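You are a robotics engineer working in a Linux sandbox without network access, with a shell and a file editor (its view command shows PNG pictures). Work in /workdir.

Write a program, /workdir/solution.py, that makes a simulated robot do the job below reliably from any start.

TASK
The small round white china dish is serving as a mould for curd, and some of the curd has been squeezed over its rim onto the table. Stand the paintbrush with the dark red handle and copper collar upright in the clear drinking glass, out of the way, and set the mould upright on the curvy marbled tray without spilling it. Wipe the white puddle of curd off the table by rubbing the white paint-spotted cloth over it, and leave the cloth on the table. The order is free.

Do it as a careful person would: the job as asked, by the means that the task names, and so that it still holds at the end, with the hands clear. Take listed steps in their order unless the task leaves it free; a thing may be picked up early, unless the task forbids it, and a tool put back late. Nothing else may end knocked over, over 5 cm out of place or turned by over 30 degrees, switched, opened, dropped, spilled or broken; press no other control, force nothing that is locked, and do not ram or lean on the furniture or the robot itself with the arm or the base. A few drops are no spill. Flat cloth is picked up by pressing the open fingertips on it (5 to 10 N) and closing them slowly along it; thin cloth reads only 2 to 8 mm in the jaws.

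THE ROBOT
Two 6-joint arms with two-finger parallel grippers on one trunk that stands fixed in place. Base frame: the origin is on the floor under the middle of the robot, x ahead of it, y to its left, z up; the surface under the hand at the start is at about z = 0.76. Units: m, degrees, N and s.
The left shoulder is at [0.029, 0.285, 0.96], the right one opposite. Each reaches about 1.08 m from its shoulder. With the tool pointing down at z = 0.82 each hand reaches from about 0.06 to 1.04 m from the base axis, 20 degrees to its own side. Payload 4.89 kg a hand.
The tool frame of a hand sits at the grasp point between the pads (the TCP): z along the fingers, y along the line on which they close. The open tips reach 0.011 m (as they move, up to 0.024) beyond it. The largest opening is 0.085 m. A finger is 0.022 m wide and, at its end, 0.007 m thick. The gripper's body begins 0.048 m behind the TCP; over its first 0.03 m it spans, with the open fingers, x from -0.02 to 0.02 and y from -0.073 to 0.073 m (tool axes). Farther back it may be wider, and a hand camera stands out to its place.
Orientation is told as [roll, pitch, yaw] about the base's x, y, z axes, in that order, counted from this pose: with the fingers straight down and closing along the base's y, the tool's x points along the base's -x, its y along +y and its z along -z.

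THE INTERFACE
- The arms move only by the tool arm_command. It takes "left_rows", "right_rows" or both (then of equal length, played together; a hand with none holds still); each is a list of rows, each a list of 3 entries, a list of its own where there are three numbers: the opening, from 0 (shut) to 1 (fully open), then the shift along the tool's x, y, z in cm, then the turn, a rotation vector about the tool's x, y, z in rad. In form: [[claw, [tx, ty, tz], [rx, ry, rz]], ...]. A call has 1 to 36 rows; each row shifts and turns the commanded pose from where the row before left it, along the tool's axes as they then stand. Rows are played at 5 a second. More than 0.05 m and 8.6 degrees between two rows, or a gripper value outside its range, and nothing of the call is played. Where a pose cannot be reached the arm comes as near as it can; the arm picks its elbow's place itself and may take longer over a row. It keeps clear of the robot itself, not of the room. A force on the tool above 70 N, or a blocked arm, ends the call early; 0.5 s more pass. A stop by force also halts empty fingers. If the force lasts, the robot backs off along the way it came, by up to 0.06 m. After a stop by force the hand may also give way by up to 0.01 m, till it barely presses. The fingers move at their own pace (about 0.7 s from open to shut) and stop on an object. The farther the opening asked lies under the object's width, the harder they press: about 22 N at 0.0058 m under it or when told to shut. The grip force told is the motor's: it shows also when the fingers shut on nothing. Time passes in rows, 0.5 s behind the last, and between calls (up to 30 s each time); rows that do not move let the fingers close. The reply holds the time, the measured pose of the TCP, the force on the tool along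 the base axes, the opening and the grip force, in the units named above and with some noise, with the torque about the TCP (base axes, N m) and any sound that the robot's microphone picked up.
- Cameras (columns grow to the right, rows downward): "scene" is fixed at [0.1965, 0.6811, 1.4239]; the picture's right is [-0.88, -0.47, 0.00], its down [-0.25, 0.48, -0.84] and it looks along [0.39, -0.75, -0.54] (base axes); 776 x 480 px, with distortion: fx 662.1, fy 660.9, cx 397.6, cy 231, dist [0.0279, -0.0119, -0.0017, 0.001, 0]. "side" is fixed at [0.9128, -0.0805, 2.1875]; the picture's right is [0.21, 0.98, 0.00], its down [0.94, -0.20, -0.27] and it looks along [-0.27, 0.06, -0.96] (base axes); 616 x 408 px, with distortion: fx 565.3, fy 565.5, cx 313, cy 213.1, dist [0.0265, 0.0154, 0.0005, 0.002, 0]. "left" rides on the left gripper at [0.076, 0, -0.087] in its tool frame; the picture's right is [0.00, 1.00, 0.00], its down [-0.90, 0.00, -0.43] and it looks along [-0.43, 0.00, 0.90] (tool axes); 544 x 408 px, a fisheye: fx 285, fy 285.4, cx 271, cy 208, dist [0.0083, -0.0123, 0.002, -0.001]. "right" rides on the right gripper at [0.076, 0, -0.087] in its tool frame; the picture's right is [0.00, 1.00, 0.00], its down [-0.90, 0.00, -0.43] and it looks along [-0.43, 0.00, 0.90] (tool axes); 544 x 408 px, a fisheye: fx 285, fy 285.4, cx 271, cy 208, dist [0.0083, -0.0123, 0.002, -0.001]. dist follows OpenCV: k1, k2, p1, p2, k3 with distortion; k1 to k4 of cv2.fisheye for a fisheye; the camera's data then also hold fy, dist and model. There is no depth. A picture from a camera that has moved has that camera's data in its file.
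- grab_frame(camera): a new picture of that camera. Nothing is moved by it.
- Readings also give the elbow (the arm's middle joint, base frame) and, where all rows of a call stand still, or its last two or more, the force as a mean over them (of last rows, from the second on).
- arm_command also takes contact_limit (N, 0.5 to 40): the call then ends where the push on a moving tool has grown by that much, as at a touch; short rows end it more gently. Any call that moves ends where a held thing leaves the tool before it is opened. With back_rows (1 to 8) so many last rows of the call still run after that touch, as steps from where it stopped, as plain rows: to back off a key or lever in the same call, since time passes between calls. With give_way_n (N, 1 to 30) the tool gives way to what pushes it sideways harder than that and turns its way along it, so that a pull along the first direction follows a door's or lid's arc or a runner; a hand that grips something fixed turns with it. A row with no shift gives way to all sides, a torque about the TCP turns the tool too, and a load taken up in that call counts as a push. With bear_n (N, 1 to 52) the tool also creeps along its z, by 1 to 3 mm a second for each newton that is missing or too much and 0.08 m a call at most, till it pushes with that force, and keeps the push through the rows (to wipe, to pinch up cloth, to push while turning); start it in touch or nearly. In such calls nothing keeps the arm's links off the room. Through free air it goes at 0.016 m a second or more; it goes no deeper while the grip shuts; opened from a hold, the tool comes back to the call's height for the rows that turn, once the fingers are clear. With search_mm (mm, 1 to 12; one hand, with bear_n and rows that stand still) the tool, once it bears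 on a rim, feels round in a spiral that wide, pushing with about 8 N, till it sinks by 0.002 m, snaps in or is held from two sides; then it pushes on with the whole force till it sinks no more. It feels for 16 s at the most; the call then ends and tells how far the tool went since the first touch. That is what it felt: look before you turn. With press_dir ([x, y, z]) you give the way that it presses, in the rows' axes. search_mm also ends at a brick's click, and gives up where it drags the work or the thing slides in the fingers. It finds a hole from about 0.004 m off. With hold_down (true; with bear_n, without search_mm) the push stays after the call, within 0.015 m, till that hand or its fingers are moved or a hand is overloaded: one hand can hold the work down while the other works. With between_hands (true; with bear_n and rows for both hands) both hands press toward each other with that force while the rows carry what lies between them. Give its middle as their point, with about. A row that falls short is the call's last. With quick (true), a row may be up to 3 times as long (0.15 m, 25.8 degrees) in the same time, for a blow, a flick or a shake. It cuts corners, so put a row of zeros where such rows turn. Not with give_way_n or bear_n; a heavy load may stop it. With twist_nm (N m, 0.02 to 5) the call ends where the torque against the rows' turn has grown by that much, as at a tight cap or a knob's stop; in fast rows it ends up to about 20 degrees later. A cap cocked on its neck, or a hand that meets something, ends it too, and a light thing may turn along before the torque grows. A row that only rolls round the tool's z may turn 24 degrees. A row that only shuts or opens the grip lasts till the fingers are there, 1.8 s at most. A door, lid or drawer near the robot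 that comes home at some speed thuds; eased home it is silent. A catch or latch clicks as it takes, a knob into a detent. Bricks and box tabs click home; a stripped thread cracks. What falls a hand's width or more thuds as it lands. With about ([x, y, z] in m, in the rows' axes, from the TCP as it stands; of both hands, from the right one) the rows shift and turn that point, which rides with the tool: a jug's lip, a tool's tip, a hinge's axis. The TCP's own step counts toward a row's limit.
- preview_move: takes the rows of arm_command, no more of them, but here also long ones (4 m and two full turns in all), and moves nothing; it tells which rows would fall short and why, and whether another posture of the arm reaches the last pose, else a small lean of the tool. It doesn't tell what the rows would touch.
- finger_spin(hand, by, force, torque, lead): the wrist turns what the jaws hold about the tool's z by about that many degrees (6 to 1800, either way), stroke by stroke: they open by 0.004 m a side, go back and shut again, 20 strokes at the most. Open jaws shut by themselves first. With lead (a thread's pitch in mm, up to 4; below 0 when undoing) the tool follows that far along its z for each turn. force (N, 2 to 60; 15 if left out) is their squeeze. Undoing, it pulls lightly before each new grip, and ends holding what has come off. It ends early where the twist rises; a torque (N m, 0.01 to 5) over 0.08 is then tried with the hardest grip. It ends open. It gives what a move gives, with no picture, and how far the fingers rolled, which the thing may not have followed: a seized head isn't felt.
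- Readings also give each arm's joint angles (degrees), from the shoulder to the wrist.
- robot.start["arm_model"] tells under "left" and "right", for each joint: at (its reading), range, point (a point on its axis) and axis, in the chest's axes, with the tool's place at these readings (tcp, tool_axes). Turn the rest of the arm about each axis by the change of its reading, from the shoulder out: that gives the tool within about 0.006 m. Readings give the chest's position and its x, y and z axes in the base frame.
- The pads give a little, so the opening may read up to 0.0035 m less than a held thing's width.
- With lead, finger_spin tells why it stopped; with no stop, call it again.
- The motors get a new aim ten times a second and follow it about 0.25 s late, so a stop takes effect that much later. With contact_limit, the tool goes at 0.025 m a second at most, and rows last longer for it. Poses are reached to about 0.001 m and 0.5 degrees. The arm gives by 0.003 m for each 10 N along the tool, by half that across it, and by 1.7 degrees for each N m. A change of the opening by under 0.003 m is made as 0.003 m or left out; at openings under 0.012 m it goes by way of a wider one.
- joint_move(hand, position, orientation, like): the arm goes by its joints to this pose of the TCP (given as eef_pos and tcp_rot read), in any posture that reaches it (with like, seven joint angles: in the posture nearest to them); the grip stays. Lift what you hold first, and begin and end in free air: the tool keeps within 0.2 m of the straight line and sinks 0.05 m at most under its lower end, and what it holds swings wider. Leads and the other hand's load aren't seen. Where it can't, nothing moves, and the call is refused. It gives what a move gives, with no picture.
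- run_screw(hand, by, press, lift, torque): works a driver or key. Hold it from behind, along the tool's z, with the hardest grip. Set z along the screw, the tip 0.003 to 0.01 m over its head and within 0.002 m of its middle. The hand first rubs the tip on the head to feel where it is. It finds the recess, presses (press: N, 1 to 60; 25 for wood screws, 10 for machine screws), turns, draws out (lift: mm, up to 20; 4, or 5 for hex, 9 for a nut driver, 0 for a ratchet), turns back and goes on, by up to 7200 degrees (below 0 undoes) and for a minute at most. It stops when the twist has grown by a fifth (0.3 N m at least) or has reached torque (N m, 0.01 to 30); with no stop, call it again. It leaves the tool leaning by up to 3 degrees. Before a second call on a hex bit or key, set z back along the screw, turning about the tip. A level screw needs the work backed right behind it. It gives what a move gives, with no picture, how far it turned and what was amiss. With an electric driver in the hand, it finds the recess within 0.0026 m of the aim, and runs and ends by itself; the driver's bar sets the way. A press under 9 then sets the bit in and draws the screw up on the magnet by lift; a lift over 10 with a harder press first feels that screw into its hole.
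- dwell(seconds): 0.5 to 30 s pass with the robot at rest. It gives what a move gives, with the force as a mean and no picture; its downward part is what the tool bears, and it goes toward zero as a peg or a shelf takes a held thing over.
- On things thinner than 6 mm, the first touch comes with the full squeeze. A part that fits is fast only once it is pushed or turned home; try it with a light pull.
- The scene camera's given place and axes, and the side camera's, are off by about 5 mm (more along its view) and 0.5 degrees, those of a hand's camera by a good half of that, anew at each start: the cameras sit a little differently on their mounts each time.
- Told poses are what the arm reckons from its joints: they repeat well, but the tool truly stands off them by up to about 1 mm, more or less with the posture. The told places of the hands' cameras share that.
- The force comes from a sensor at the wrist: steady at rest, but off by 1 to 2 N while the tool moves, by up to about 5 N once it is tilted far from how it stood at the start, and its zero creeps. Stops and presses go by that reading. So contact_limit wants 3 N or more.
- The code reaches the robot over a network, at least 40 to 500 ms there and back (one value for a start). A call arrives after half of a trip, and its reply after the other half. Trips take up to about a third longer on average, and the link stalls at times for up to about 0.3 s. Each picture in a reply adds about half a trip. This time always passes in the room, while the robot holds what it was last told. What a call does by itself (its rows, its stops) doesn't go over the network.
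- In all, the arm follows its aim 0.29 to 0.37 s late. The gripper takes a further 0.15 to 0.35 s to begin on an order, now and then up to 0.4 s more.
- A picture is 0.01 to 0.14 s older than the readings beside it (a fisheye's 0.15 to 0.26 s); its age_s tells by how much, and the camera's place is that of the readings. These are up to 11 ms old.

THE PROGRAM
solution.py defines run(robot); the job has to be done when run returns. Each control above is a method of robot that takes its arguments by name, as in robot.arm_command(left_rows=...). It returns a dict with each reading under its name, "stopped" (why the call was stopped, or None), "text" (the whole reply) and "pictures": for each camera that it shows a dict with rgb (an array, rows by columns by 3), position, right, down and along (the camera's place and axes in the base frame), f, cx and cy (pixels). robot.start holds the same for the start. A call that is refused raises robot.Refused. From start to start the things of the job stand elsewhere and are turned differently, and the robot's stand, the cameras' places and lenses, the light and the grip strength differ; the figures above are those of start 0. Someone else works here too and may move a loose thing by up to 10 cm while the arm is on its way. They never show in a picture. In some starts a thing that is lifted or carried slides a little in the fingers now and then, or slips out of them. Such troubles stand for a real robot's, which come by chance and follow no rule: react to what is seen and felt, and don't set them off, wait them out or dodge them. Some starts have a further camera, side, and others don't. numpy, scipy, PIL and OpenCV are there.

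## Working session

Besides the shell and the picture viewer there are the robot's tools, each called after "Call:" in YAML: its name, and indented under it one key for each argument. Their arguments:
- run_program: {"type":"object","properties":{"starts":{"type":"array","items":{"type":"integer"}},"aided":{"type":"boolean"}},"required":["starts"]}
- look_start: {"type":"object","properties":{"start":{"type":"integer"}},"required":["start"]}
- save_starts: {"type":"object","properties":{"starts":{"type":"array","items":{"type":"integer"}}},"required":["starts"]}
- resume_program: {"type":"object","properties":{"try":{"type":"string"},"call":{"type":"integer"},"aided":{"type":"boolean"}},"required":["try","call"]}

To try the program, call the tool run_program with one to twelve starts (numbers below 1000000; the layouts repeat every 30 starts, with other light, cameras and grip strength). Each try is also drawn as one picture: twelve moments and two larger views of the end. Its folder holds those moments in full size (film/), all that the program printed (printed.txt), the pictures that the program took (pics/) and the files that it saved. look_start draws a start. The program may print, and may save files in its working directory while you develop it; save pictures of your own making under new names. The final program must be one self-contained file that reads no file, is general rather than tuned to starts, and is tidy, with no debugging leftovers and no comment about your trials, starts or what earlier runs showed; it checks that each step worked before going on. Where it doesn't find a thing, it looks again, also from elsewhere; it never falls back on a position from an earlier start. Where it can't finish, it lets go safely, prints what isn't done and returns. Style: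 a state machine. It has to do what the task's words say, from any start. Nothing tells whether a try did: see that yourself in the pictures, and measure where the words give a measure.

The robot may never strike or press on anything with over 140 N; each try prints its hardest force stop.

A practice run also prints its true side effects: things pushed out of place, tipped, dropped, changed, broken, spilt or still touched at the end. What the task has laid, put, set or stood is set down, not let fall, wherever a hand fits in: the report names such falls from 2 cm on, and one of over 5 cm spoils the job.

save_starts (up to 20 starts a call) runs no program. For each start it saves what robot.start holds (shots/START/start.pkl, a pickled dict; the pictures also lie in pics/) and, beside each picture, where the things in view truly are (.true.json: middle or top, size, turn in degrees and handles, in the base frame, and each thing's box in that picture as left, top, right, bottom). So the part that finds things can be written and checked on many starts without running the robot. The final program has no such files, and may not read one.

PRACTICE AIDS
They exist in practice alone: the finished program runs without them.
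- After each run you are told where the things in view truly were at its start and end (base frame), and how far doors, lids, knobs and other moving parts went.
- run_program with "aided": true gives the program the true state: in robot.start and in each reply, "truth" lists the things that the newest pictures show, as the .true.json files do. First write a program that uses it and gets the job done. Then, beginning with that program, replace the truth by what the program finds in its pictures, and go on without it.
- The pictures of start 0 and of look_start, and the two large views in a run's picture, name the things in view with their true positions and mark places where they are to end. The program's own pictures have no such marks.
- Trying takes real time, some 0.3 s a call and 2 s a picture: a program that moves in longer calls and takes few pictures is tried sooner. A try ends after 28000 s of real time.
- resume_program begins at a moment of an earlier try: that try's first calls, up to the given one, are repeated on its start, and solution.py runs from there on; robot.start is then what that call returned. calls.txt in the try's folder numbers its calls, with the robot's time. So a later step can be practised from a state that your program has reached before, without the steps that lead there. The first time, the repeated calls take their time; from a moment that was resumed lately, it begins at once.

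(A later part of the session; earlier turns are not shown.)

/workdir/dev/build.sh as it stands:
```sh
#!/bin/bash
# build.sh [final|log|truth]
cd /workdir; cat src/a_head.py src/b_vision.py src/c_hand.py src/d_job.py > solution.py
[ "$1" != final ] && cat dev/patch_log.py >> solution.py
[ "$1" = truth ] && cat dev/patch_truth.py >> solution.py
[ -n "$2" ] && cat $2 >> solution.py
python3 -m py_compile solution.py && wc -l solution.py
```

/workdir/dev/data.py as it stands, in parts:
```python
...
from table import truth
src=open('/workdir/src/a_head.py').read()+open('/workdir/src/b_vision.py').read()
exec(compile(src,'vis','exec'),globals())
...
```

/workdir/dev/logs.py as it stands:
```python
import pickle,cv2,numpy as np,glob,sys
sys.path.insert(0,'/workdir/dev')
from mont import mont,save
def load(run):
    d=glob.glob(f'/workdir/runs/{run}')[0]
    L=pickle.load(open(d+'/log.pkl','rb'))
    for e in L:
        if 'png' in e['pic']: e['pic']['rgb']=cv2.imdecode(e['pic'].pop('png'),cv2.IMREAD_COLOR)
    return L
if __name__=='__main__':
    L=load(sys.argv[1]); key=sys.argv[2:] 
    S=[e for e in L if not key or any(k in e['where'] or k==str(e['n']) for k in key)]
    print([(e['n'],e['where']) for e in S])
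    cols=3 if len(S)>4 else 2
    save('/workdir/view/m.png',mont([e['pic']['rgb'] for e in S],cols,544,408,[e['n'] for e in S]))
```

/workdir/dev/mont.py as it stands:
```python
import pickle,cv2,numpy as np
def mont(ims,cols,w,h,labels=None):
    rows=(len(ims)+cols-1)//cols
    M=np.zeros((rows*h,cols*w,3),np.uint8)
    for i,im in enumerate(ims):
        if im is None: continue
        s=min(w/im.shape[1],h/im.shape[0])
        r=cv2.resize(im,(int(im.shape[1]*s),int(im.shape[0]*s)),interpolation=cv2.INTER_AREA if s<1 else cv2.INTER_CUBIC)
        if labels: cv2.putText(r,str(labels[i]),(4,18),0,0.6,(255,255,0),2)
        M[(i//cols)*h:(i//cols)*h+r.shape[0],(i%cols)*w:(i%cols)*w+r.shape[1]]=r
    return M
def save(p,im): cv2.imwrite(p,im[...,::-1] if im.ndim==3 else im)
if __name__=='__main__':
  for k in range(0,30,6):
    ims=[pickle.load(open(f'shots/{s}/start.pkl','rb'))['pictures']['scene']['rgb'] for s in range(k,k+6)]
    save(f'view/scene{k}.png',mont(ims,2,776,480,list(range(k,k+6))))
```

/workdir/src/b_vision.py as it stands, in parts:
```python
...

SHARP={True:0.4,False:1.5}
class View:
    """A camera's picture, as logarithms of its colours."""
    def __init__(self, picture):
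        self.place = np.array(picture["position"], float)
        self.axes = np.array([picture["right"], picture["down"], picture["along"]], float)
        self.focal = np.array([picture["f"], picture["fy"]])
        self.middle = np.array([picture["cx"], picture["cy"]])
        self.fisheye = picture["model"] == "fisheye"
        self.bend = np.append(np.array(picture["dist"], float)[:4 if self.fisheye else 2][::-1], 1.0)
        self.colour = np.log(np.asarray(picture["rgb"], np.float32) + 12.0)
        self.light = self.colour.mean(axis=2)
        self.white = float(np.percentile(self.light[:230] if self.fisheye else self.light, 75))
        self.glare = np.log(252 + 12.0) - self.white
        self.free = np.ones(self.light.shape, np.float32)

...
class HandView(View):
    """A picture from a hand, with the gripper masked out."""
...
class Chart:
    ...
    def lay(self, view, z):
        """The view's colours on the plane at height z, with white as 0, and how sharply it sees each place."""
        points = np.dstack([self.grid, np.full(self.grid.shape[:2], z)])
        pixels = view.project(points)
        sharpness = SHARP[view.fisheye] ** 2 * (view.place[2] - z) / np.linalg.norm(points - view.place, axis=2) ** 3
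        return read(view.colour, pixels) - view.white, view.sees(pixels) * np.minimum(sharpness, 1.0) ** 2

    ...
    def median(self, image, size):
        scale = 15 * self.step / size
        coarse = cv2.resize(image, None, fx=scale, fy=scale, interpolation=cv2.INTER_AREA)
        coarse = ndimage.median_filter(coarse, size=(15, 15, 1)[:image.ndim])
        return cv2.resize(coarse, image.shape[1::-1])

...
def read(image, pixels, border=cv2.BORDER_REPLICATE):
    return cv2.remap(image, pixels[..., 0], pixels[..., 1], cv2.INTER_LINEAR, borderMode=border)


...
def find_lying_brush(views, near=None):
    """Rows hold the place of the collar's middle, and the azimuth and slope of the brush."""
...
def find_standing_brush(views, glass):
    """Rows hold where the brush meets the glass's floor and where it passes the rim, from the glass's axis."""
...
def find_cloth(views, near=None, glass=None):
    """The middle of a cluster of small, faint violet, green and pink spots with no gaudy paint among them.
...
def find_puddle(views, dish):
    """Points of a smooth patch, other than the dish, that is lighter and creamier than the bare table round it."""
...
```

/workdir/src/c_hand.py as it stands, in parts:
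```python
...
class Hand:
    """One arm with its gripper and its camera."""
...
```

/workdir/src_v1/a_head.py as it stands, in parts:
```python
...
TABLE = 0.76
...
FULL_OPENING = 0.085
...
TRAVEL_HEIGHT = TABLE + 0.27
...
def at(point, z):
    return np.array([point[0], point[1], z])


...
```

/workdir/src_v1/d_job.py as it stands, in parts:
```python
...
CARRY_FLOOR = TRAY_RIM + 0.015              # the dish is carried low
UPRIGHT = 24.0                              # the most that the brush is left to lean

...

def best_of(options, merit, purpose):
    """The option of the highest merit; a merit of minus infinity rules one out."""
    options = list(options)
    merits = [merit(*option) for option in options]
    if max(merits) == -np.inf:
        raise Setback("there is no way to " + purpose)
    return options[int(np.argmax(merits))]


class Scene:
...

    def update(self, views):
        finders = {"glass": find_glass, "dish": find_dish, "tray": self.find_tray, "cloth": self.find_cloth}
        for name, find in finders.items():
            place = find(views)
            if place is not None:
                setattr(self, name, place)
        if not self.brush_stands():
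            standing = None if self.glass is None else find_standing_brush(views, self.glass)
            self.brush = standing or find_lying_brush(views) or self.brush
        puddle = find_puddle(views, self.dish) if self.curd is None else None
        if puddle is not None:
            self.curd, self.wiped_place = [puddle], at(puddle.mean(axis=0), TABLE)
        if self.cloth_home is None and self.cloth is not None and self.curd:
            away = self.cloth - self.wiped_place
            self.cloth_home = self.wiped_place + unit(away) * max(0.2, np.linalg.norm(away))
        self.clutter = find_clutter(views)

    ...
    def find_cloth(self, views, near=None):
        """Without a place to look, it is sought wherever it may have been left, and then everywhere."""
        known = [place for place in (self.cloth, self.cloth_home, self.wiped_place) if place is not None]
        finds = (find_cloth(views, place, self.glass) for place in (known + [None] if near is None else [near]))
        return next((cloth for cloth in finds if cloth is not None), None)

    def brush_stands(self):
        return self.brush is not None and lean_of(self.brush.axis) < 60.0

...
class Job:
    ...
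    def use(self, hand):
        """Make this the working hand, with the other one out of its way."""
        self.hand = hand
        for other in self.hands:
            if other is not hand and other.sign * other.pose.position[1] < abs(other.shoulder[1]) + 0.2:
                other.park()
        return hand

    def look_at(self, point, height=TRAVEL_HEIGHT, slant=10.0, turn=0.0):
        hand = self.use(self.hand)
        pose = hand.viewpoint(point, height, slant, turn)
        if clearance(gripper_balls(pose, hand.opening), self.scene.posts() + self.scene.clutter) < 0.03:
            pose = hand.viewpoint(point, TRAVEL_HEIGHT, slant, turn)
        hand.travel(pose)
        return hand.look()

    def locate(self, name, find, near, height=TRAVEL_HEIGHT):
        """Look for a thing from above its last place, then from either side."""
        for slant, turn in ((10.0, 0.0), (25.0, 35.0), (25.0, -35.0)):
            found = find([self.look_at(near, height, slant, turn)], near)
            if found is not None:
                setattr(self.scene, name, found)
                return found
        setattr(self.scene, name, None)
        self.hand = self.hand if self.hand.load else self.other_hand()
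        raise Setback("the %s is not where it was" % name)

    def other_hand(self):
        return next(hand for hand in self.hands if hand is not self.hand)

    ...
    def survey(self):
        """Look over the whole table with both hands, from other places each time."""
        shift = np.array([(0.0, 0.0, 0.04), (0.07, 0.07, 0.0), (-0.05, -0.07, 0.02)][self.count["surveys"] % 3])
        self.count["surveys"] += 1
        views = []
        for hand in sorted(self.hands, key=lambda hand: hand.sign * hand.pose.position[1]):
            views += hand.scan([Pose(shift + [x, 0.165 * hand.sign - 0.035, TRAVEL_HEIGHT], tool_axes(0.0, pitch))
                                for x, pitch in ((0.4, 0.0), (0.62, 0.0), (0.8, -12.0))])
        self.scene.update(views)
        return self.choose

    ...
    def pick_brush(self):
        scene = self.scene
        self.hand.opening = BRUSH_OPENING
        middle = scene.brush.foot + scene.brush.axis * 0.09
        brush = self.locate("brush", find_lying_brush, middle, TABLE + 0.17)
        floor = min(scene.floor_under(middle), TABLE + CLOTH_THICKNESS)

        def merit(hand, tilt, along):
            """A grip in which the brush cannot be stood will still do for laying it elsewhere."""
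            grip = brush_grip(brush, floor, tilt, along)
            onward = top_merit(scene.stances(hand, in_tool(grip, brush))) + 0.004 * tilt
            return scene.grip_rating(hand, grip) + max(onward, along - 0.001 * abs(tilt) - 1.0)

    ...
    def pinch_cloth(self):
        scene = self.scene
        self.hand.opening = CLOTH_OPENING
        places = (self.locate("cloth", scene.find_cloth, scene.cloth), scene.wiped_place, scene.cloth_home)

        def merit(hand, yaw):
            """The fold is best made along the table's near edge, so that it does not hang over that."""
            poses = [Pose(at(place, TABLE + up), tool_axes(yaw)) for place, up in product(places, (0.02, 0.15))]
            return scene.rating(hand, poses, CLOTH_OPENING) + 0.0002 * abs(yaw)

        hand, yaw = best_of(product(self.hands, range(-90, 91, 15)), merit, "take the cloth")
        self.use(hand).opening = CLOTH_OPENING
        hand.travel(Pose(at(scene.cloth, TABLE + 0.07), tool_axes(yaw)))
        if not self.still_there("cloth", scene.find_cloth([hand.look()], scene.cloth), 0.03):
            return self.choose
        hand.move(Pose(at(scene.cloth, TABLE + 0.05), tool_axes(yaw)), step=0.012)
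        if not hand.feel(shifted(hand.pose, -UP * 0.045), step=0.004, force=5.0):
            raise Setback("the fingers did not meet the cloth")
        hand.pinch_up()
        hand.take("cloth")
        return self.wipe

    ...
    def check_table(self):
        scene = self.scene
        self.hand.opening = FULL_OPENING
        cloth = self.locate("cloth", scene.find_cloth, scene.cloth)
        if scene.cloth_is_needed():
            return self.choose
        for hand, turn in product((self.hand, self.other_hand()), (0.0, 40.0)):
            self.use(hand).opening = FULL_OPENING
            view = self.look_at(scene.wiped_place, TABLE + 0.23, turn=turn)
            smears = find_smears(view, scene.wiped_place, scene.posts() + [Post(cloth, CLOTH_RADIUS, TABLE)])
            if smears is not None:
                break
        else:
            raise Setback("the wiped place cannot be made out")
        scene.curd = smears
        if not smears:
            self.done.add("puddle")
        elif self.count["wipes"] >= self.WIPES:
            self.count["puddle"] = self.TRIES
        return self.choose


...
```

```bash
cd /workdir && python3 - <<'E'
s=open('src/b_vision.py').read()
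s=s.replace('SHARP={True:0.4,False:1.5}\n','')
s=s.replace('SHARP[view.fisheye] ** 2','view.sharp_range ** 2')
s=s.replace('''        self.fisheye = picture["model"] == "fisheye"
''','''        self.fisheye = picture["model"] == "fisheye"
        self.sharp_range = 0.4 if self.fisheye else 1.5
''')
open('src/b_vision.py','w').write(s)

s=open('src/d_job.py').read()
old=s[s.index('    def update(self, views):'):s.index('        if self.cloth_home is None and')]
new='''    def update(self, views, overview):
        """Take in the hands' views; the overview serves for white things that those lose in glare."""
        finders = {"glass": find_glass, "dish": find_dish, "tray": self.find_tray, "cloth": self.find_cloth}
        for name, find in finders.items():
            setattr(self, name, first_of([find(views), getattr(self, name)]))
        if self.cloth is None:
            self.cloth = self.find_cloth([overview])
        if not self.brush_stands():
            standing = None if self.glass is None else find_standing_brush(views, self.glass)
            self.brush = standing or find_lying_brush(views) or self.brush
        if self.curd is None:
            puddle = first_of(find_puddle(some, self.dish) for some in (views, [overview]))
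            if puddle is not None:
                self.curd, self.wiped_place = [puddle], at(puddle.mean(axis=0), TABLE)
'''
s=s.replace(old,new)
old=s[s.index('        finds = (find_cloth(views, place'):s.index('    def brush_stands')]
new='''        return first_of(find_cloth(views, place, self.glass) for place in (known + [None] if near is None else [near]))

'''
s=s.replace(old,new)
s=s.replace('''def best_of(options, merit, purpose):''','''def first_of(finds):
    return next((found for found in finds if found is not None), None)


def best_of(options, merit, purpose):''')
s=s.replace('''    def locate(self, name, find, near, height=TRAVEL_HEIGHT):
        """Look for a thing from above its last place, then from either side."""
        for slant, turn in ((10.0, 0.0), (25.0, 35.0), (25.0, -35.0)):
''','''    def locate(self, name, find, near, heights=(TRAVEL_HEIGHT,)):
        """Look for a thing from above its last place, then from either side."""
        for (slant, turn), height in product(((10.0, 0.0), (25.0, 35.0), (25.0, -35.0)), heights):
''')
s=s.replace('''    def other_hand(self):''','''    def locate_cloth(self):
        return self.locate("cloth", self.scene.find_cloth, self.scene.cloth, (TRAVEL_HEIGHT, SHADING_HEIGHT))

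    def other_hand(self):''')
s=s.replace('middle, TABLE + 0.17)','middle, [TABLE + 0.17])')
s=s.replace('places = (self.locate("cloth", scene.find_cloth, scene.cloth), scene','places = (self.locate_cloth(), scene')
s=s.replace('cloth = self.locate("cloth", scene.find_cloth, scene.cloth)','cloth = self.locate_cloth()')
s=s.replace('''        for hand, turn in product((self.hand, self.other_hand()), (0.0, 40.0)):
            self.use(hand).opening = FULL_OPENING
            view = self.look_at(scene.wiped_place, TABLE + 0.23, turn=turn)
''','''        for height, hand, turn in product((TABLE + 0.23, SHADING_HEIGHT), (self.hand, self.other_hand()), (0.0, 40.0)):
            self.use(hand).opening = FULL_OPENING
            view = self.look_at(scene.wiped_place, height, turn=turn)
''')
s=s.replace('''        views = []
        for hand in sorted(self.hands''','''        overview, views = View(self.robot.grab_frame(camera="scene")["pictures"]["scene"]), []
        for hand in sorted(self.hands''')
s=s.replace('self.scene.update(views)','self.scene.update(views, overview)')
s=s.replace('''UPRIGHT = 24.0 ''','''SHADING_HEIGHT = TABLE + 0.08               # from here, the hand's shadow takes the glare off white things
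UPRIGHT = 24.0 ''')
open('src/d_job.py','w').write(s)
E
diff src_v1/d_job.py src/d_job.py; cat dev/patch_log.py
cat > dev/glare.py <<'E'
# both hand cameras overexposed on purpose
_HV=HandView.__init__; GAIN={}; LEVEL=[None]
def _hv(self,picture,*a):
    p=dict(picture); p['rgb']=np.uint8(np.clip(np.asarray(p['rgb'],float)*GAIN[CUR[0]]+0.5,0,255)); _HV(self,p,*a)
HandView.__init__=_hv
CUR=[None]; _lk=Hand.look
def look(self):
    CUR[0]=self.side; return _lk(self)
Hand.look=look
_run2=run
def run(robot):
    M=(232,242,252)[int(abs(robot.start['left_eef_pos'][0])*1e4)%3]
    for s in('left','right'):
        GAIN[s]=max(1,M/np.median(np.asarray(robot.start['pictures'][s]['rgb'])[60:200,150:400]))
    print('level',M,GAIN); _run2(robot)
E
```

```text
6a7
> SHADING_HEIGHT = TABLE + 0.08               # from here, the hand's shadow takes the glare off white things
69a71,74
> def first_of(finds):
>     return next((found for found in finds if found is not None), None)
> 
> 
87c92,93
<     def update(self, views):
---
>     def update(self, views, overview):
>         """Take in the hands' views; the overview serves for white things that those lose in glare."""
90,92c96,98
<             place = find(views)
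<             if place is not None:
<                 setattr(self, name, place)
---
>             setattr(self, name, first_of([find(views), getattr(self, name)]))
>         if self.cloth is None:
>             self.cloth = self.find_cloth([overview])
96,98c102,105
<         puddle = find_puddle(views, self.dish) if self.curd is None else None
<         if puddle is not None:
<             self.curd, self.wiped_place = [puddle], at(puddle.mean(axis=0), TABLE)
---
>         if self.curd is None:
>             puddle = first_of(find_puddle(some, self.dish) for some in (views, [overview]))
>             if puddle is not None:
>                 self.curd, self.wiped_place = [puddle], at(puddle.mean(axis=0), TABLE)
116,117c123
<         finds = (find_cloth(views, place, self.glass) for place in (known + [None] if near is None else [near]))
<         return next((cloth for cloth in finds if cloth is not None), None)
---
>         return first_of(find_cloth(views, place, self.glass) for place in (known + [None] if near is None else [near]))
257c263
<     def locate(self, name, find, near, height=TRAVEL_HEIGHT):
---
>     def locate(self, name, find, near, heights=(TRAVEL_HEIGHT,)):
259c265
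<         for slant, turn in ((10.0, 0.0), (25.0, 35.0), (25.0, -35.0)):
---
>         for (slant, turn), height in product(((10.0, 0.0), (25.0, 35.0), (25.0, -35.0)), heights):
267a274,276
>     def locate_cloth(self):
>         return self.locate("cloth", self.scene.find_cloth, self.scene.cloth, (TRAVEL_HEIGHT, SHADING_HEIGHT))
> 
296c305
<         views = []
---
>         overview, views = View(self.robot.grab_frame(camera="scene")["pictures"]["scene"]), []
300c309
<         self.scene.update(views)
---
>         self.scene.update(views, overview)
342c351
<         brush = self.locate("brush", find_lying_brush, middle, TABLE + 0.17)
---
>         brush = self.locate("brush", find_lying_brush, middle, [TABLE + 0.17])
561c570
<         places = (self.locate("cloth", scene.find_cloth, scene.cloth), scene.wiped_place, scene.cloth_home)
---
>         places = (self.locate_cloth(), scene.wiped_place, scene.cloth_home)
616c625
<         cloth = self.locate("cloth", scene.find_cloth, scene.cloth)
---
>         cloth = self.locate_cloth()
619c628
<         for hand, turn in product((self.hand, self.other_hand()), (0.0, 40.0)):
---
>         for height, hand, turn in product((TABLE + 0.23, SHADING_HEIGHT), (self.hand, self.other_hand()), (0.0, 40.0)):
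621c630
<             view = self.look_at(scene.wiped_place, TABLE + 0.23, turn=turn)
---
>             view = self.look_at(scene.wiped_place, height, turn=turn)


# ================= development only =================
import pickle, sys, json, traceback
class Spy:
    def __init__(s, robot):
        s.r=robot; s.start=robot.start; s.Refused=robot.Refused; s.last=robot.start; s.log=[]; s.f=open('trace.txt','w'); s.n=0; s.T={}; s.note(robot.start)
    def note(s,r):
        for t in r.get('truth',[]):
            if t['name']!='brush tuft': s.T[t['name']]=t
        s.tufts=[t['centre'] for t in r.get('truth',[]) if t['name']=='brush tuft']
    def where(s):
        return '/'.join(f.name for f in traceback.extract_stack()[:-2] if f.name not in('run','<module>','play','call') and 'solution' in f.filename)
    def __getattr__(s,name):
        def call(**k):
            r=getattr(s.r,name)(**k); s.n+=1; s.note(r); w=s.where()
            if 'left_eef_pos' in r: s.last=r
            L=s.last; tr=''
            if 'truth' in r:
                now={t['name']:t for t in r['truth']}
                for n in ('dark red round brush','water glass','china mixing dish','marbled tray','blotting cloth'):
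                    if n in now: tr+=' %s%s%s'%(n.split()[-1][:2],str(now[n]['centre']).replace(' ',''),now[n].get('tilt',''))
            if name=='arm_command':
                h='left' if 'left_rows' in k else 'right'
                o={a:b for a,b in k.items() if 'rows' not in a}
                s.f.write('%d %s %s n%d %s t%.0f %s %s F%s w%.4f g%.0f q%s %s |%s\n'%(s.n,w,h[0],len(k[h+'_rows']),o or '',L['clock'],L[h+'_eef_pos'],L[h+'_tcp_rot'],L[h+'_force'],L[h+'_grip_width'],L[h+'_finger_force'],[round(q) for q in L[h+'_joint angles']],r['stopped'] or '',tr))
                extra=[x for x in r if not x.startswith(('left','right','chest')) and x not in('stopped','text','clock','truth','pictures')]
                if extra: s.f.write('    EXTRA %s\n'%{x:r[x] for x in extra})
            elif name=='grab_frame':
                c=k['camera']
                s.log.append(dict(n=s.n,where=w,cam=c,pic=r['pictures'][c],T=dict(s.T),tufts=s.tufts,read={a:b for a,b in L.items() if a.startswith(('left','right'))}))
                s.f.write('%d %s LOOK %s |%s\n'%(s.n,w,c,tr))
            s.f.flush()
            return r
        return call
SPY=None
def run(robot):
    global SPY
    SPY=Spy(robot)
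    try: Job(SPY).run()
    finally:
        for e in SPY.log:
            e['pic']=dict(e['pic']); e['pic']['png']=cv2.imencode('.png',np.asarray(e['pic'].pop('rgb')))[1]
        pickle.dump(SPY.log,open('log.pkl','wb'))
def _t(n):
    t=SPY.T.get(n); return None if t is None else np.array(t['centre'],float)
_BEST=[0]
_peak0,_search0=Chart.peak,search
def _peak(self,score,least): _BEST[0]=max(_BEST[0],float(score.max())); return _peak0(self,score,least)
def search(*a,**k):
    r=_search0(*a,**k); _BEST[0]=max(_BEST[0],r[1]); return r
Chart.peak=_peak
def _wrap(name,describe):
    f=globals()[name]
    def g(*a,**k):
        _BEST[0]=0; r=f(*a,**k)
        try: d='None' if r is None else describe(r,*a)
        except Exception as e: d='?'
        SPY.f.write('   SEE %s %s s%.3f\n'%(name[5:],d,_BEST[0])); return r
    globals()[name]=g
def _e(p,n,k=2):
    t=_t(n); return str(np.round(p[:k],3)) if t is None else 'err'+str(np.round((p-t)[:k]*1000).astype(int))
def _b(b): return _e(b.foot+b.axis*0.0885,'dark red round brush',3)+' lean %.0f/%s'%(lean_of(b.axis),SPY.T.get('dark red round brush',{}).get('tilt'))
_wrap('find_glass',lambda r,*a:_e(r,'water glass'))
_wrap('find_dish',lambda r,*a:_e(r,'china mixing dish'))
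_wrap('find_cloth',lambda r,*a:_e(r,'blotting cloth'))
_wrap('find_tray',lambda r,*a:_e(r+heading(SPY.T['marbled tray']['yaw']+90)*0.046 if 'marbled tray' in SPY.T else r,'marbled tray'))
_wrap('find_lying_brush',lambda r,*a:_b(r))
_wrap('find_standing_brush',lambda r,*a:_b(r))
_wrap('find_held_brush',lambda r,v,h:_b(in_base(v.pose,r))+' d%s'%np.round((r.foot-h.foot)*1000))
_wrap('find_puddle',lambda r,*a:'%d %s'%(len(r)*0.0225,np.round(r.mean(0),3)))
_wrap('find_smears',lambda r,v,m,p:str([(int(len(s)*0.5625),*np.round((s.mean(0)-m[:2])*1000).astype(int).tolist()) for s in r]))
```

```bash
cd /workdir && sed -i 's/(232,242,252)/(240,252,264)/' dev/glare.py && dev/build.sh log dev/glare.py && cat dev/tr.sh
```

```text
1463 solution.py
#!/bin/bash
# tr.sh RUN : condensed trace without looks
grep -E "^[0-9]+ " /workdir/runs/$1/trace.txt | grep -v -E "/look |LOOK" | cut -d'|' -f1| sed -E 's/locate\/locate\/look_at/L/; s/ F\[[^]]*\]//; s/ t[0-9]+ / /; s/stopped in row.*changed by as much.*/STOP/' | cut -c1-170
```

Call:
run_program:
  starts: [144,145,146,147,148,149]
  aided: true

```text
start 144: the program ran to its end; ended at 608 s after 260 calls; force stops 0; side effects: none; picture: runs/026_start144/film.png
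truly, at the start (base frame, m): dark red round brush middle [0.846, 0.162, 0.782], turned -2.0 degrees; water glass middle [0.959, 0.014, 0.806], turned 167.0 degrees; china mixing dish middle [0.659, -0.181, 0.773], turned -76.0 degrees; marbled tray middle [0.901, 0.166, 0.77], turned -90.0 degrees; blotting cloth middle [0.688, -0.037, 0.763], its own corners [[0.596, 0.042, 0.763], [0.608, -0.125, 0.763], [0.775, -0.114, 0.766], [0.763, 0.052, 0.763]], 100% lying open; white table top [0.825, 0.35, 0.76], turned -90.0 degrees; brush tuft middle [0.932, -0.36, 0.919], turned to 0.0 degrees (shut 0.0, open 75.0); blue grey paint pan middle [0.644, 0.3, 0.766], turned -101.0 degrees; long-haired rigger brush middle [0.926, -0.293, 0.837], turned 95.0 degrees; burnt sienna paint pan middle [0.651, 0.338, 0.766], turned -101.0 degrees; lamp black paint pan middle [0.637, 0.262, 0.766], turned -101.0 degrees; sap green paint pan middle [0.658, 0.376, 0.766], turned -101.0 degrees; rose paint pan middle [0.682, 0.293, 0.766], turned -101.0 degrees; scarlet paint pan middle [0.69, 0.331, 0.766], turned -101.0 degrees; fat wash brush middle [0.942, -0.309, 0.84], turned -153.0 degrees; folding palette middle [0.674, 0.353, 0.766], turned -101.0 degrees
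truly, at the end (base frame, m): dark red round brush middle [0.968, 0.047, 0.86], turned -108.0 degrees; water glass middle [0.959, 0.014, 0.806], turned 167.0 degrees; china mixing dish middle [0.853, 0.165, 0.778], turned -67.0 degrees; marbled tray middle [0.901, 0.166, 0.77], turned -90.0 degrees; blotting cloth middle [0.699, -0.033, 0.775], its own corners [[0.685, 0.028, 0.763], [0.635, -0.074, 0.763], [0.776, -0.05, 0.765], [0.718, 0.036, 0.763]], 41% lying open; white table top [0.825, 0.35, 0.76], turned -90.0 degrees; pink peony candle middle [0.94, 0.158, 0.793], turned -70.0 degrees; black round brush middle [0.855, 0.294, 0.774], turned -57.0 degrees; violet paint pan middle [0.675, 0.255, 0.766], turned -101.0 degrees; rose paint pan middle [0.682, 0.293, 0.766], turned -101.0 degrees; lamp black paint pan middle [0.637, 0.262, 0.766], turned -101.0 degrees; palette lid middle [0.763, 0.336, 0.762], turned to 180.0 degrees (shut 0.0, open 180.0); blue grey paint pan middle [0.644, 0.3, 0.766], turned -101.0 degrees; scarlet paint pan middle [0.69, 0.331, 0.766], turned -101.0 degrees; pad cover middle [0.904, 0.344, 0.768], turned to -0.0 degrees (shut 0.0, open 184.0); begun flower painting middle [0.9, 0.347, 0.769], its own corners [[0.828, 0.425, 0.769], [0.801, 0.309, 0.769], [0.971, 0.269, 0.769], [0.998, 0.385, 0.769]], 100% lying open
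truly, parts that move: brush tuft turns from 0 (shut) to 75 (open) degrees: 0 at the start, -0.1 to 0.6 on the way, -0.1 at the end; water mister trigger turns from 0 (shut) to 20 (open) degrees: -0 at the start, -0 to -0 on the way, -0 at the end; palette lid turns from 0 (shut) to 180 (open) degrees: 180 at the start, 180 to 180 on the way, 180 at the end; pad cover turns from 0 (shut) to 184 (open) degrees: -0 at the start, -0 to -0 on the way, -0 at the end; brush tuft turns from 0 (shut) to 75 (open) degrees: 0.2 at the start, 0.2 to 0.2 on the way, 0.2 at the end; brush tuft turns from 0 (shut) to 75 (open) degrees: 0.6 at the start, 0.6 to 0.6 on the way, 0.6 at the end; brush tuft turns from 0 (shut) to 75 (open) degrees: -0.1 at the start, -0.1 to -0.1 on the way, -0.1 at the end; brush tuft turns from 0 (shut) to 75 (open) degrees: 0 at the start, 0 to 0 on the way, 0 at the end
level 252 {'left': np.float64(1.3333333333333333), 'right': np.float64(1.4651162790697674)}
Setback: the cloth is not where it was

start 145: the program ran to its end; ended at 748 s after 383 calls; force stops 0; side effects: none; picture: runs/026_start145/film.png
truly, at the start (base frame, m): dark red round brush middle [0.846, 0.162, 0.782], turned -2.0 degrees; water glass middle [0.919, -0.094, 0.806], turned 138.0 degrees; china mixing dish middle [0.601, -0.304, 0.773], turned 165.0 degrees; marbled tray middle [0.901, 0.166, 0.77], turned -90.0 degrees; blotting cloth middle [0.688, -0.037, 0.763], its own corners [[0.596, 0.042, 0.763], [0.609, -0.125, 0.763], [0.775, -0.114, 0.766], [0.763, 0.053, 0.763]], 100% lying open; white table top [0.825, 0.35, 0.76], turned -90.0 degrees; lamp black paint pan middle [0.637, 0.262, 0.766], turned -101.0 degrees; violet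 paint pan middle [0.675, 0.255, 0.766], turned -101.0 degrees; blue grey paint pan middle [0.644, 0.3, 0.766], turned -101.0 degrees; rose paint pan middle [0.682, 0.293, 0.766], turned -101.0 degrees; burnt sienna paint pan middle [0.651, 0.338, 0.766], turned -101.0 degrees; scarlet paint pan middle [0.69, 0.331, 0.766], turned -101.0 degrees; folding palette middle [0.674, 0.353, 0.766], turned -101.0 degrees; sap green paint pan middle [0.658, 0.376, 0.766], turned -101.0 degrees; orange paint pan middle [0.697, 0.369, 0.766], turned -101.0 degrees; palette lid middle [0.763, 0.336, 0.762], turned to 180.0 degrees (shut 0.0, open 180.0)
truly, at the end (base frame, m): dark red round brush middle [0.931, -0.062, 0.86], turned -113.0 degrees; water glass middle [0.919, -0.093, 0.806], turned 138.0 degrees; china mixing dish middle [0.856, 0.166, 0.778], turned 164.0 degrees; marbled tray middle [0.901, 0.166, 0.77], turned -90.0 degrees; blotting cloth middle [0.69, -0.045, 0.773], its own corners [[0.694, -0.011, 0.774], [0.675, -0.029, 0.768], [0.663, -0.025, 0.763], [0.65, -0.022, 0.781]], 39% lying open; white table top [0.825, 0.35, 0.76], turned -90.0 degrees; brush tuft middle [0.936, -0.051, 0.954], turned to -0.0 degrees (shut 0.0, open 75.0); pink peony candle middle [0.94, 0.158, 0.793], turned -70.0 degrees; black round brush middle [0.855, 0.294, 0.774], turned -57.0 degrees; violet paint pan middle [0.675, 0.255, 0.766], turned -101.0 degrees; rose paint pan middle [0.682, 0.293, 0.766], turned -101.0 degrees; lamp black paint pan middle [0.637, 0.262, 0.766], turned -101.0 degrees; palette lid middle [0.763, 0.336, 0.762], turned to 180.0 degrees (shut 0.0, open 180.0); blue grey paint pan middle [0.644, 0.3, 0.766], turned -101.0 degrees; scarlet paint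 pan middle [0.69, 0.331, 0.766], turned -101.0 degrees; burnt sienna paint pan middle [0.651, 0.338, 0.766], turned -101.0 degrees
truly, parts that move: palette lid turns from 0 (shut) to 180 (open) degrees: 180 at the start, 180 to 180 on the way, 180 at the end; brush tuft turns from 0 (shut) to 75 (open) degrees: 0 at the start, 0 to 0.6 on the way, -0 at the end; water mister trigger turns from 0 (shut) to 20 (open) degrees: -0 at the start, -0 to -0 on the way, -0 at the end; pad cover turns from 0 (shut) to 184 (open) degrees: -0 at the start, -0 to -0 on the way, -0 at the end; brush tuft turns from 0 (shut) to 75 (open) degrees: 0.6 at the start, 0.6 to 0.6 on the way, 0.6 at the end; brush tuft turns from 0 (shut) to 75 (open) degrees: 0 at the start, 0 to 0 on the way, 0 at the end; brush tuft turns from 0 (shut) to 75 (open) degrees: -0 at the start, -0 to -0 on the way, -0 at the end; brush tuft turns from 0 (shut) to 75 (open) degrees: 0 at the start, 0 to 0 on the way, 0 at the end
level 264 {'left': np.float64(1.7959183673469388), 'right': np.float64(1.4042553191489362)}
Setback: the cloth is not where it was
Setback: the cloth is not where it was
Setback: the wiped place cannot be made out

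start 146: the program ran to its end; ended at 418 s after 158 calls; force stops 0; side effects: none; picture: runs/026_start146/film.png
truly, at the start (base frame, m): dark red round brush middle [0.746, 0.162, 0.782], turned -2.0 degrees; water glass middle [0.96, 0.027, 0.806], turned 160.0 degrees; china mixing dish middle [0.295, -0.32, 0.773], turned -65.0 degrees; marbled tray middle [0.801, 0.166, 0.77], turned -90.0 degrees; blotting cloth middle [0.588, -0.037, 0.763], its own corners [[0.496, 0.042, 0.763], [0.508, -0.125, 0.763], [0.675, -0.114, 0.766], [0.663, 0.052, 0.763]], 100% lying open; white table top [0.725, 0.35, 0.76], turned -90.0 degrees; lamp black paint pan middle [0.537, 0.262, 0.766], turned -101.0 degrees; violet paint pan middle [0.575, 0.255, 0.766], turned -101.0 degrees; blue grey paint pan middle [0.544, 0.3, 0.766], turned -101.0 degrees; rose paint pan middle [0.582, 0.293, 0.766], turned -101.0 degrees; burnt sienna paint pan middle [0.551, 0.338, 0.766], turned -101.0 degrees; scarlet paint pan middle [0.59, 0.331, 0.766], turned -101.0 degrees; brush tuft middle [0.832, -0.36, 0.919], turned to 0.0 degrees (shut 0.0, open 75.0); folding palette middle [0.574, 0.353, 0.766], turned -101.0 degrees; sap green paint pan middle [0.558, 0.376, 0.766], turned -101.0 degrees; orange paint pan middle [0.597, 0.368, 0.766], turned -101.0 degrees
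truly, at the end (base frame, m): dark red round brush middle [0.967, 0.063, 0.86], turned -94.0 degrees; water glass middle [0.96, 0.029, 0.806], turned 157.0 degrees; china mixing dish middle [0.756, 0.166, 0.778], turned 10.0 degrees; marbled tray middle [0.801, 0.166, 0.77], turned -90.0 degrees; blotting cloth middle [0.601, -0.031, 0.772], its own corners [[0.6, 0.041, 0.763], [0.538, -0.089, 0.763], [0.652, -0.071, 0.766], [0.634, 0.022, 0.763]], 44% lying open; white table top [0.725, 0.35, 0.76], turned -90.0 degrees; pink peony candle middle [0.84, 0.158, 0.793], turned -70.0 degrees; black round brush middle [0.755, 0.294, 0.774], turned -57.0 degrees; pad cover middle [0.804, 0.344, 0.768], turned to -0.0 degrees (shut 0.0, open 184.0); begun flower painting middle [0.8, 0.347, 0.769], its own corners [[0.728, 0.425, 0.769], [0.701, 0.309, 0.769], [0.871, 0.269, 0.769], [0.898, 0.385, 0.769]], 100% lying open; green watercolour pad middle [0.804, 0.344, 0.764], turned -100.0 degrees; palette lid middle [0.663, 0.336, 0.762], turned to 180.0 degrees (shut 0.0, open 180.0); violet paint pan middle [0.575, 0.255, 0.766], turned -101.0 degrees; rose paint pan middle [0.582, 0.293, 0.766], turned -101.0 degrees; scarlet paint pan middle [0.59, 0.331, 0.766], turned -101.0 degrees; lamp black paint pan middle [0.537, 0.262, 0.766], turned -101.0 degrees
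truly, parts that move: brush tuft turns from 0 (shut) to 75 (open) degrees: 0 at the start, 0 to 0.2 on the way, -0 at the end; palette lid turns from 0 (shut) to 180 (open) degrees: 180 at the start, 180 to 180 on the way, 180 at the end; water mister trigger turns from 0 (shut) to 20 (open) degrees: -0 at the start, -0 to -0 on the way, -0 at the end; brush tuft turns from 0 (shut) to 75 (open) degrees: 0.6 at the start, 0.6 to 0.6 on the way, 0.6 at the end; brush tuft turns from 0 (shut) to 75 (open) degrees: 0 at the start, 0 to 0 on the way, 0 at the end; pad cover turns from 0 (shut) to 184 (open) degrees: -0 at the start, -0 to -0 on the way, -0 at the end; brush tuft turns from 0 (shut) to 75 (open) degrees: -0 at the start, -0 to -0 on the way, -0 at the end; brush tuft turns from 0 (shut) to 75 (open) degrees: 0.2 at the start, 0.2 to 0.2 on the way, 0.2 at the end
level 240 {'left': np.float64(1.256544502617801), 'right': np.float64(1.218274111675127)}

start 147: the program ran to its end; ended at 505 s after 205 calls; force stops 0; side effects: none; picture: runs/026_start147/film.png
truly, at the start (base frame, m): dark red round brush middle [0.846, 0.212, 0.782], turned -2.0 degrees; water glass middle [0.798, -0.202, 0.806], turned -59.0 degrees; china mixing dish middle [0.39, -0.207, 0.773], turned -87.0 degrees; marbled tray middle [0.901, 0.216, 0.77], turned -90.0 degrees; blotting cloth middle [0.688, 0.013, 0.763], its own corners [[0.596, 0.092, 0.763], [0.608, -0.075, 0.763], [0.775, -0.064, 0.766], [0.763, 0.102, 0.763]], 100% lying open; white table top [0.825, 0.4, 0.76], turned -90.0 degrees; lamp black paint pan middle [0.637, 0.312, 0.766], turned -101.0 degrees; blue grey paint pan middle [0.644, 0.35, 0.766], turned -101.0 degrees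; violet paint pan middle [0.675, 0.305, 0.766], turned -101.0 degrees; burnt sienna paint pan middle [0.651, 0.388, 0.766], turned -101.0 degrees; brush tuft middle [0.879, -0.217, 0.915], turned to 0.6 degrees (shut 0.0, open 75.0); rose paint pan middle [0.682, 0.343, 0.766], turned -101.0 degrees; scarlet paint pan middle [0.69, 0.381, 0.766], turned -101.0 degrees; sap green paint pan middle [0.659, 0.426, 0.766], turned -101.0 degrees; folding palette middle [0.674, 0.403, 0.766], turned -101.0 degrees; orange paint pan middle [0.697, 0.418, 0.766], turned -101.0 degrees
truly, at the end (base frame, m): dark red round brush middle [0.811, -0.169, 0.86], turned -112.0 degrees; water glass middle [0.798, -0.202, 0.806], turned -60.0 degrees; china mixing dish middle [0.858, 0.216, 0.778], turned -10.0 degrees; marbled tray middle [0.901, 0.216, 0.77], turned -90.0 degrees; blotting cloth middle [0.677, 0.025, 0.776], its own corners [[0.68, 0.091, 0.763], [0.643, -0.006, 0.764], [0.695, -0.051, 0.765], [0.691, 0.092, 0.765]], 32% lying open; white table top [0.825, 0.4, 0.76], turned -90.0 degrees; pink peony candle middle [0.94, 0.208, 0.793], turned -70.0 degrees; black round brush middle [0.855, 0.344, 0.774], turned -57.0 degrees; violet paint pan middle [0.675, 0.305, 0.766], turned -101.0 degrees; rose paint pan middle [0.682, 0.343, 0.766], turned -101.0 degrees; lamp black paint pan middle [0.637, 0.312, 0.766], turned -101.0 degrees; brush tuft middle [0.815, -0.157, 0.954], turned to -0.0 degrees (shut 0.0, open 75.0); palette lid middle [0.763, 0.386, 0.762], turned to 180.0 degrees (shut 0.0, open 180.0); blue grey paint pan middle [0.644, 0.35, 0.766], turned -101.0 degrees; scarlet paint pan middle [0.69, 0.381, 0.766], turned -101.0 degrees; pad cover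 middle [0.904, 0.394, 0.768], turned to -0.0 degrees (shut 0.0, open 184.0)
truly, parts that move: brush tuft turns from 0 (shut) to 75 (open) degrees: 0.6 at the start, 0 to 0.6 on the way, -0 at the end; brush tuft turns from 0 (shut) to 75 (open) degrees: 0.6 at the start, 0.6 to 0.6 on the way, 0.6 at the end; brush tuft turns from 0 (shut) to 75 (open) degrees: 0 at the start, 0 to 0 on the way, 0 at the end; water mister trigger turns from 0 (shut) to 20 (open) degrees: -0 at the start, -0 to -0 on the way, -0 at the end; palette lid turns from 0 (shut) to 180 (open) degrees: 180 at the start, 180 to 180 on the way, 180 at the end; pad cover turns from 0 (shut) to 184 (open) degrees: -0 at the start, -0 to -0 on the way, -0 at the end; brush tuft turns from 0 (shut) to 75 (open) degrees: 0.2 at the start, 0.2 to 0.2 on the way, 0.2 at the end; brush tuft turns from 0 (shut) to 75 (open) degrees: -0 at the start, -0 to -0 on the way, -0 at the end
level 252 {'left': np.float64(1.2537313432835822), 'right': np.float64(1.26)}

start 148: the program ran to its end; ended at 435 s after 188 calls; force stops 0; side effects: none; picture: runs/026_start148/film.png
truly, at the start (base frame, m): dark red round brush middle [0.746, 0.162, 0.782], turned -2.0 degrees; water glass middle [0.736, -0.1, 0.806], turned 89.0 degrees; china mixing dish middle [0.391, -0.338, 0.773], turned -154.0 degrees; marbled tray middle [0.801, 0.166, 0.77], turned -90.0 degrees; blotting cloth middle [0.588, -0.037, 0.763], its own corners [[0.496, 0.042, 0.763], [0.508, -0.125, 0.763], [0.675, -0.114, 0.766], [0.663, 0.052, 0.763]], 100% lying open; white table top [0.725, 0.35, 0.76], turned -90.0 degrees; brush tuft middle [0.832, -0.36, 0.919], turned to 0.0 degrees (shut 0.0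, open 75.0); long-haired rigger brush middle [0.826, -0.293, 0.837], turned 95.0 degrees; fat wash brush middle [0.842, -0.309, 0.84], turned -153.0 degrees; fine detail brush middle [0.85, -0.284, 0.837], turned -41.0 degrees; lamp black paint pan middle [0.537, 0.262, 0.766], turned -101.0 degrees; violet paint pan middle [0.575, 0.255, 0.766], turned -101.0 degrees; brush pot middle [0.84, -0.295, 0.812], turned -90.0 degrees; blue grey paint pan middle [0.544, 0.3, 0.766], turned -101.0 degrees; rose paint pan middle [0.582, 0.293, 0.766], turned -101.0 degrees; burnt sienna paint pan middle [0.551, 0.338, 0.766], turned -101.0 degrees
truly, at the end (base frame, m): dark red round brush middle [0.752, -0.069, 0.86], turned -120.0 degrees; water glass middle [0.736, -0.1, 0.806], turned 89.0 degrees; china mixing dish middle [0.754, 0.165, 0.778], turned -156.0 degrees; marbled tray middle [0.801, 0.166, 0.77], turned -90.0 degrees; blotting cloth middle [0.563, -0.184, 0.77], its own corners [[0.553, -0.11, 0.763], [0.502, -0.183, 0.763], [0.621, -0.257, 0.763], [0.587, -0.119, 0.763]], 51% lying open; white table top [0.725, 0.35, 0.76], turned -90.0 degrees; brush tuft middle [0.76, -0.059, 0.954], turned to -0.0 degrees (shut 0.0, open 75.0); pink peony candle middle [0.84, 0.158, 0.793], turned -70.0 degrees; black round brush middle [0.755, 0.294, 0.774], turned -57.0 degrees; violet paint pan middle [0.575, 0.255, 0.766], turned -101.0 degrees; rose paint pan middle [0.582, 0.293, 0.766], turned -101.0 degrees; palette lid middle [0.663, 0.336, 0.762], turned to 180.0 degrees (shut 0.0, open 180.0); pad cover middle [0.804, 0.344, 0.768], turned to -0.0 degrees (shut 0.0, open 184.0); begun flower painting middle [0.8, 0.347, 0.769], its own corners [[0.728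, 0.425, 0.769], [0.701, 0.309, 0.769], [0.871, 0.269, 0.769], [0.898, 0.385, 0.769]], 100% lying open; green watercolour pad middle [0.804, 0.344, 0.764], turned -100.0 degrees; lamp black paint pan middle [0.537, 0.262, 0.766], turned -101.0 degrees
truly, parts that move: brush tuft turns from 0 (shut) to 75 (open) degrees: 0 at the start, 0 to 0.6 on the way, -0 at the end; pad cover turns from 0 (shut) to 184 (open) degrees: -0 at the start, -0 to -0 on the way, -0 at the end; brush tuft turns from 0 (shut) to 75 (open) degrees: 0.6 at the start, 0.6 to 0.6 on the way, 0.6 at the end; brush tuft turns from 0 (shut) to 75 (open) degrees: 0 at the start, 0 to 0 on the way, 0 at the end; palette lid turns from 0 (shut) to 180 (open) degrees: 180 at the start, 180 to 180 on the way, 180 at the end; water mister trigger turns from 0 (shut) to 20 (open) degrees: -0 at the start, -0 to -0 on the way, -0 at the end; brush tuft turns from 0 (shut) to 75 (open) degrees: -0 at the start, -0 to -0 on the way, -0 at the end
level 264 {'left': np.float64(1.5808383233532934), 'right': np.float64(1.5808383233532934)}

start 149: the program ran to its end; ended at 592 s after 288 calls; force stops 0; side effects: none; picture: runs/026_start149/film.png
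truly, at the start (base frame, m): dark red round brush middle [0.846, 0.162, 0.782], turned -2.0 degrees; water glass middle [0.85, -0.186, 0.806], turned 84.0 degrees; china mixing dish middle [0.403, -0.19, 0.773], turned 112.0 degrees; marbled tray middle [0.901, 0.166, 0.77], turned -90.0 degrees; blotting cloth middle [0.688, -0.037, 0.763], its own corners [[0.596, 0.042, 0.763], [0.608, -0.125, 0.763], [0.775, -0.114, 0.766], [0.763, 0.052, 0.763]], 100% lying open; white table top [0.825, 0.35, 0.76], turned -90.0 degrees; lamp black paint pan middle [0.637, 0.262, 0.766], turned -101.0 degrees; blue grey paint pan middle [0.644, 0.3, 0.766], turned -101.0 degrees; violet paint pan middle [0.675, 0.255, 0.766], turned -101.0 degrees; rose paint pan middle [0.682, 0.293, 0.766], turned -101.0 degrees; burnt sienna paint pan middle [0.651, 0.338, 0.766], turned -101.0 degrees; scarlet paint pan middle [0.69, 0.331, 0.766], turned -101.0 degrees; folding palette middle [0.674, 0.353, 0.766], turned -101.0 degrees; sap green paint pan middle [0.658, 0.376, 0.766], turned -101.0 degrees; orange paint pan middle [0.697, 0.368, 0.766], turned -101.0 degrees; turquoise paint pan middle [0.666, 0.414, 0.766], turned -101.0 degrees
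truly, at the end (base frame, m): dark red round brush middle [0.866, -0.154, 0.86], turned -129.0 degrees; water glass middle [0.851, -0.185, 0.806], turned 84.0 degrees; china mixing dish middle [0.856, 0.166, 0.778], turned -175.0 degrees; marbled tray middle [0.901, 0.166, 0.77], turned -90.0 degrees; blotting cloth middle [0.712, -0.015, 0.773], its own corners [[0.709, 0.046, 0.763], [0.673, -0.052, 0.765], [0.725, -0.096, 0.765], [0.735, 0.05, 0.763]], 44% lying open; white table top [0.825, 0.35, 0.76], turned -90.0 degrees; pink peony candle middle [0.94, 0.158, 0.793], turned -70.0 degrees; brush tuft middle [0.872, -0.142, 0.954], turned to -0.0 degrees (shut 0.0, open 75.0); black round brush middle [0.855, 0.294, 0.774], turned -57.0 degrees; violet paint pan middle [0.675, 0.255, 0.766], turned -101.0 degrees; rose paint pan middle [0.682, 0.293, 0.766], turned -101.0 degrees; lamp black paint pan middle [0.637, 0.262, 0.766], turned -101.0 degrees; palette lid middle [0.763, 0.336, 0.762], turned to 180.0 degrees (shut 0.0, open 180.0); blue grey paint pan middle [0.644, 0.3, 0.766], turned -101.0 degrees; scarlet paint pan middle [0.69, 0.331, 0.766], turned -101.0 degrees; burnt sienna paint pan middle [0.651, 0.338, 0.766], turned -101.0 degrees
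truly, parts that move: palette lid turns from 0 (shut) to 180 (open) degrees: 180 at the start, 180 to 180 on the way, 180 at the end; pad cover turns from 0 (shut) to 184 (open) degrees: -0 at the start, -0 to -0 on the way, -0 at the end; brush tuft turns from 0 (shut) to 75 (open) degrees: 0 at the start, 0 to 0.6 on the way, -0 at the end; water mister trigger turns from 0 (shut) to 20 (open) degrees: -0 at the start, -0 to -0 on the way, -0 at the end; brush tuft turns from 0 (shut) to 75 (open) degrees: 0.6 at the start, 0.6 to 0.6 on the way, 0.6 at the end; brush tuft turns from 0 (shut) to 75 (open) degrees: 0 at the start, 0 to 0 on the way, 0 at the end; brush tuft turns from 0 (shut) to 75 (open) degrees: -0 at the start, -0 to -0 on the way, -0 at the end
level 252 {'left': np.float64(1.6578947368421053), 'right': np.float64(1.2989690721649485)}
Setback: the cloth is not where it was
Setback: the cloth is not where it was
```

```bash
cd /workdir; for n in 144 145 147 148 149; do echo "== $n"; grep -E "SEE (cloth|puddle|smears)" runs/026_start$n/trace.txt | sed 's/   SEE //' | tr '\n' ';' | cut -c1-1700; echo; done
```

```text
== 144
cloth err[15 11] s0.009;puddle None s0.000;puddle 45 [ 0.478 -0.033] s0.000;cloth None s0.002;cloth None s0.002;cloth None s0.000;cloth None s0.000;cloth None s0.000;cloth None s0.004;cloth err[11 10] s0.011;cloth err[14 10] s0.017;cloth None s0.000;cloth None s0.000;cloth None s0.004;cloth None s0.000;cloth None s0.000;cloth None s0.000;cloth err[10 14] s0.006;cloth None s0.005;cloth err[-1  0] s0.029;smears None s0.000;smears None s0.000;smears [] s0.000;

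== 145
cloth None s0.003;cloth err[11  9] s0.030;puddle None s0.000;puddle 46 [ 0.486 -0.035] s0.000;cloth None s0.004;cloth err[13 15] s0.009;cloth None s0.000;cloth None s0.002;cloth None s0.005;cloth None s0.001;cloth None s0.004;cloth None s0.000;cloth None s0.001;cloth None s0.001;cloth None s0.001;cloth None s0.003;cloth err[11 10] s0.032;cloth None s0.002;cloth err[-82  64] s0.009;cloth None s0.000;cloth None s0.000;cloth None s0.001;cloth None s0.000;cloth None s0.000;cloth None s0.001;cloth None s0.000;cloth None s0.001;cloth None s0.000;cloth None s0.001;cloth None s0.003;cloth None s0.003;cloth err[282 350] s0.006;cloth err[170 359] s0.007;smears None s0.000;smears None s0.000;smears None s0.000;smears None s0.000;smears None s0.000;smears None s0.000;smears None s0.000;smears None s0.000;cloth err[ 97 358] s0.021;cloth err[ 95 356] s0.022;smears None s0.000;smears None s0.000;smears None s0.000;smears None s0.000;smears None s0.000;smears None s0.000;smears [] s0.000;

== 147
cloth None s0.003;cloth err[ 8 10] s0.035;puddle None s0.000;puddle 44 [0.48  0.021] s0.000;cloth None s0.005;cloth err[ 1 16] s0.021;cloth err[-1 15] s0.018;cloth err[10 17] s0.023;smears None s0.000;smears None s0.000;smears None s0.000;smears None s0.000;smears None s0.000;smears None s0.000;smears None s0.000;smears [] s0.000;

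== 148
cloth err[ -12 -139] s0.012;puddle None s0.000;puddle 47 [ 0.394 -0.033] s0.000;cloth None s0.005;cloth err[ 10 -26] s0.006;cloth err[6 8] s0.014;cloth None s0.004;cloth err[ 3 14] s0.027;cloth err[ 8 12] s0.009;cloth err[-5  5] s0.029;smears None s0.000;smears None s0.000;smears [] s0.000;

== 149
cloth None s0.002;cloth err[21 20] s0.026;puddle None s0.000;puddle 44 [ 0.488 -0.021] s0.000;cloth None s0.000;cloth None s0.000;cloth None s0.003;cloth None s0.002;cloth None s0.001;cloth None s0.000;cloth None s0.002;cloth None s0.000;cloth None s0.002;cloth err[20 16] s0.026;cloth None s0.003;cloth err[-15  11] s0.017;cloth None s0.002;cloth None s0.000;cloth None s0.000;cloth None s0.003;cloth None s0.000;cloth None s0.002;cloth None s0.002;cloth None s0.002;cloth None s0.000;cloth None s0.002;cloth err[23 21] s0.025;cloth None s0.005;cloth err[-9 10] s0.017;cloth None s0.000;cloth err[-1 30] s0.008;smears None s0.000;smears None s0.000;smears [] s0.000;
```

```bash
cd /workdir && python3 dev/t_final.py '026_*' && cp view/m.png view/m2.png && python3 - <<'E'
import sys; sys.path.insert(0,'dev')
from data import *
ims=[];lab=[]
for n in (144,145,146,147,148,149):
    fs=sorted(glob.glob(f'runs/026_start{n}/film/*')); 
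    if n==144: print([os.path.basename(f) for f in fs])
    ims.append(cv2.imread([f for f in fs if f.endswith(('png','jpg'))][-1])[...,::-1]); lab.append(n)
save('view/m.png',mont(ims,3,560,360,lab))
E
```

```text
['00_0s.png', '01_19s.png', '02_59s.png', '03_84s.png', '04_108s.png', '05_139s.png', '06_184s.png', '07_230s.png', '08_283s.png', '09_356s.png', '10_482s.png', '11_608s.png']
```

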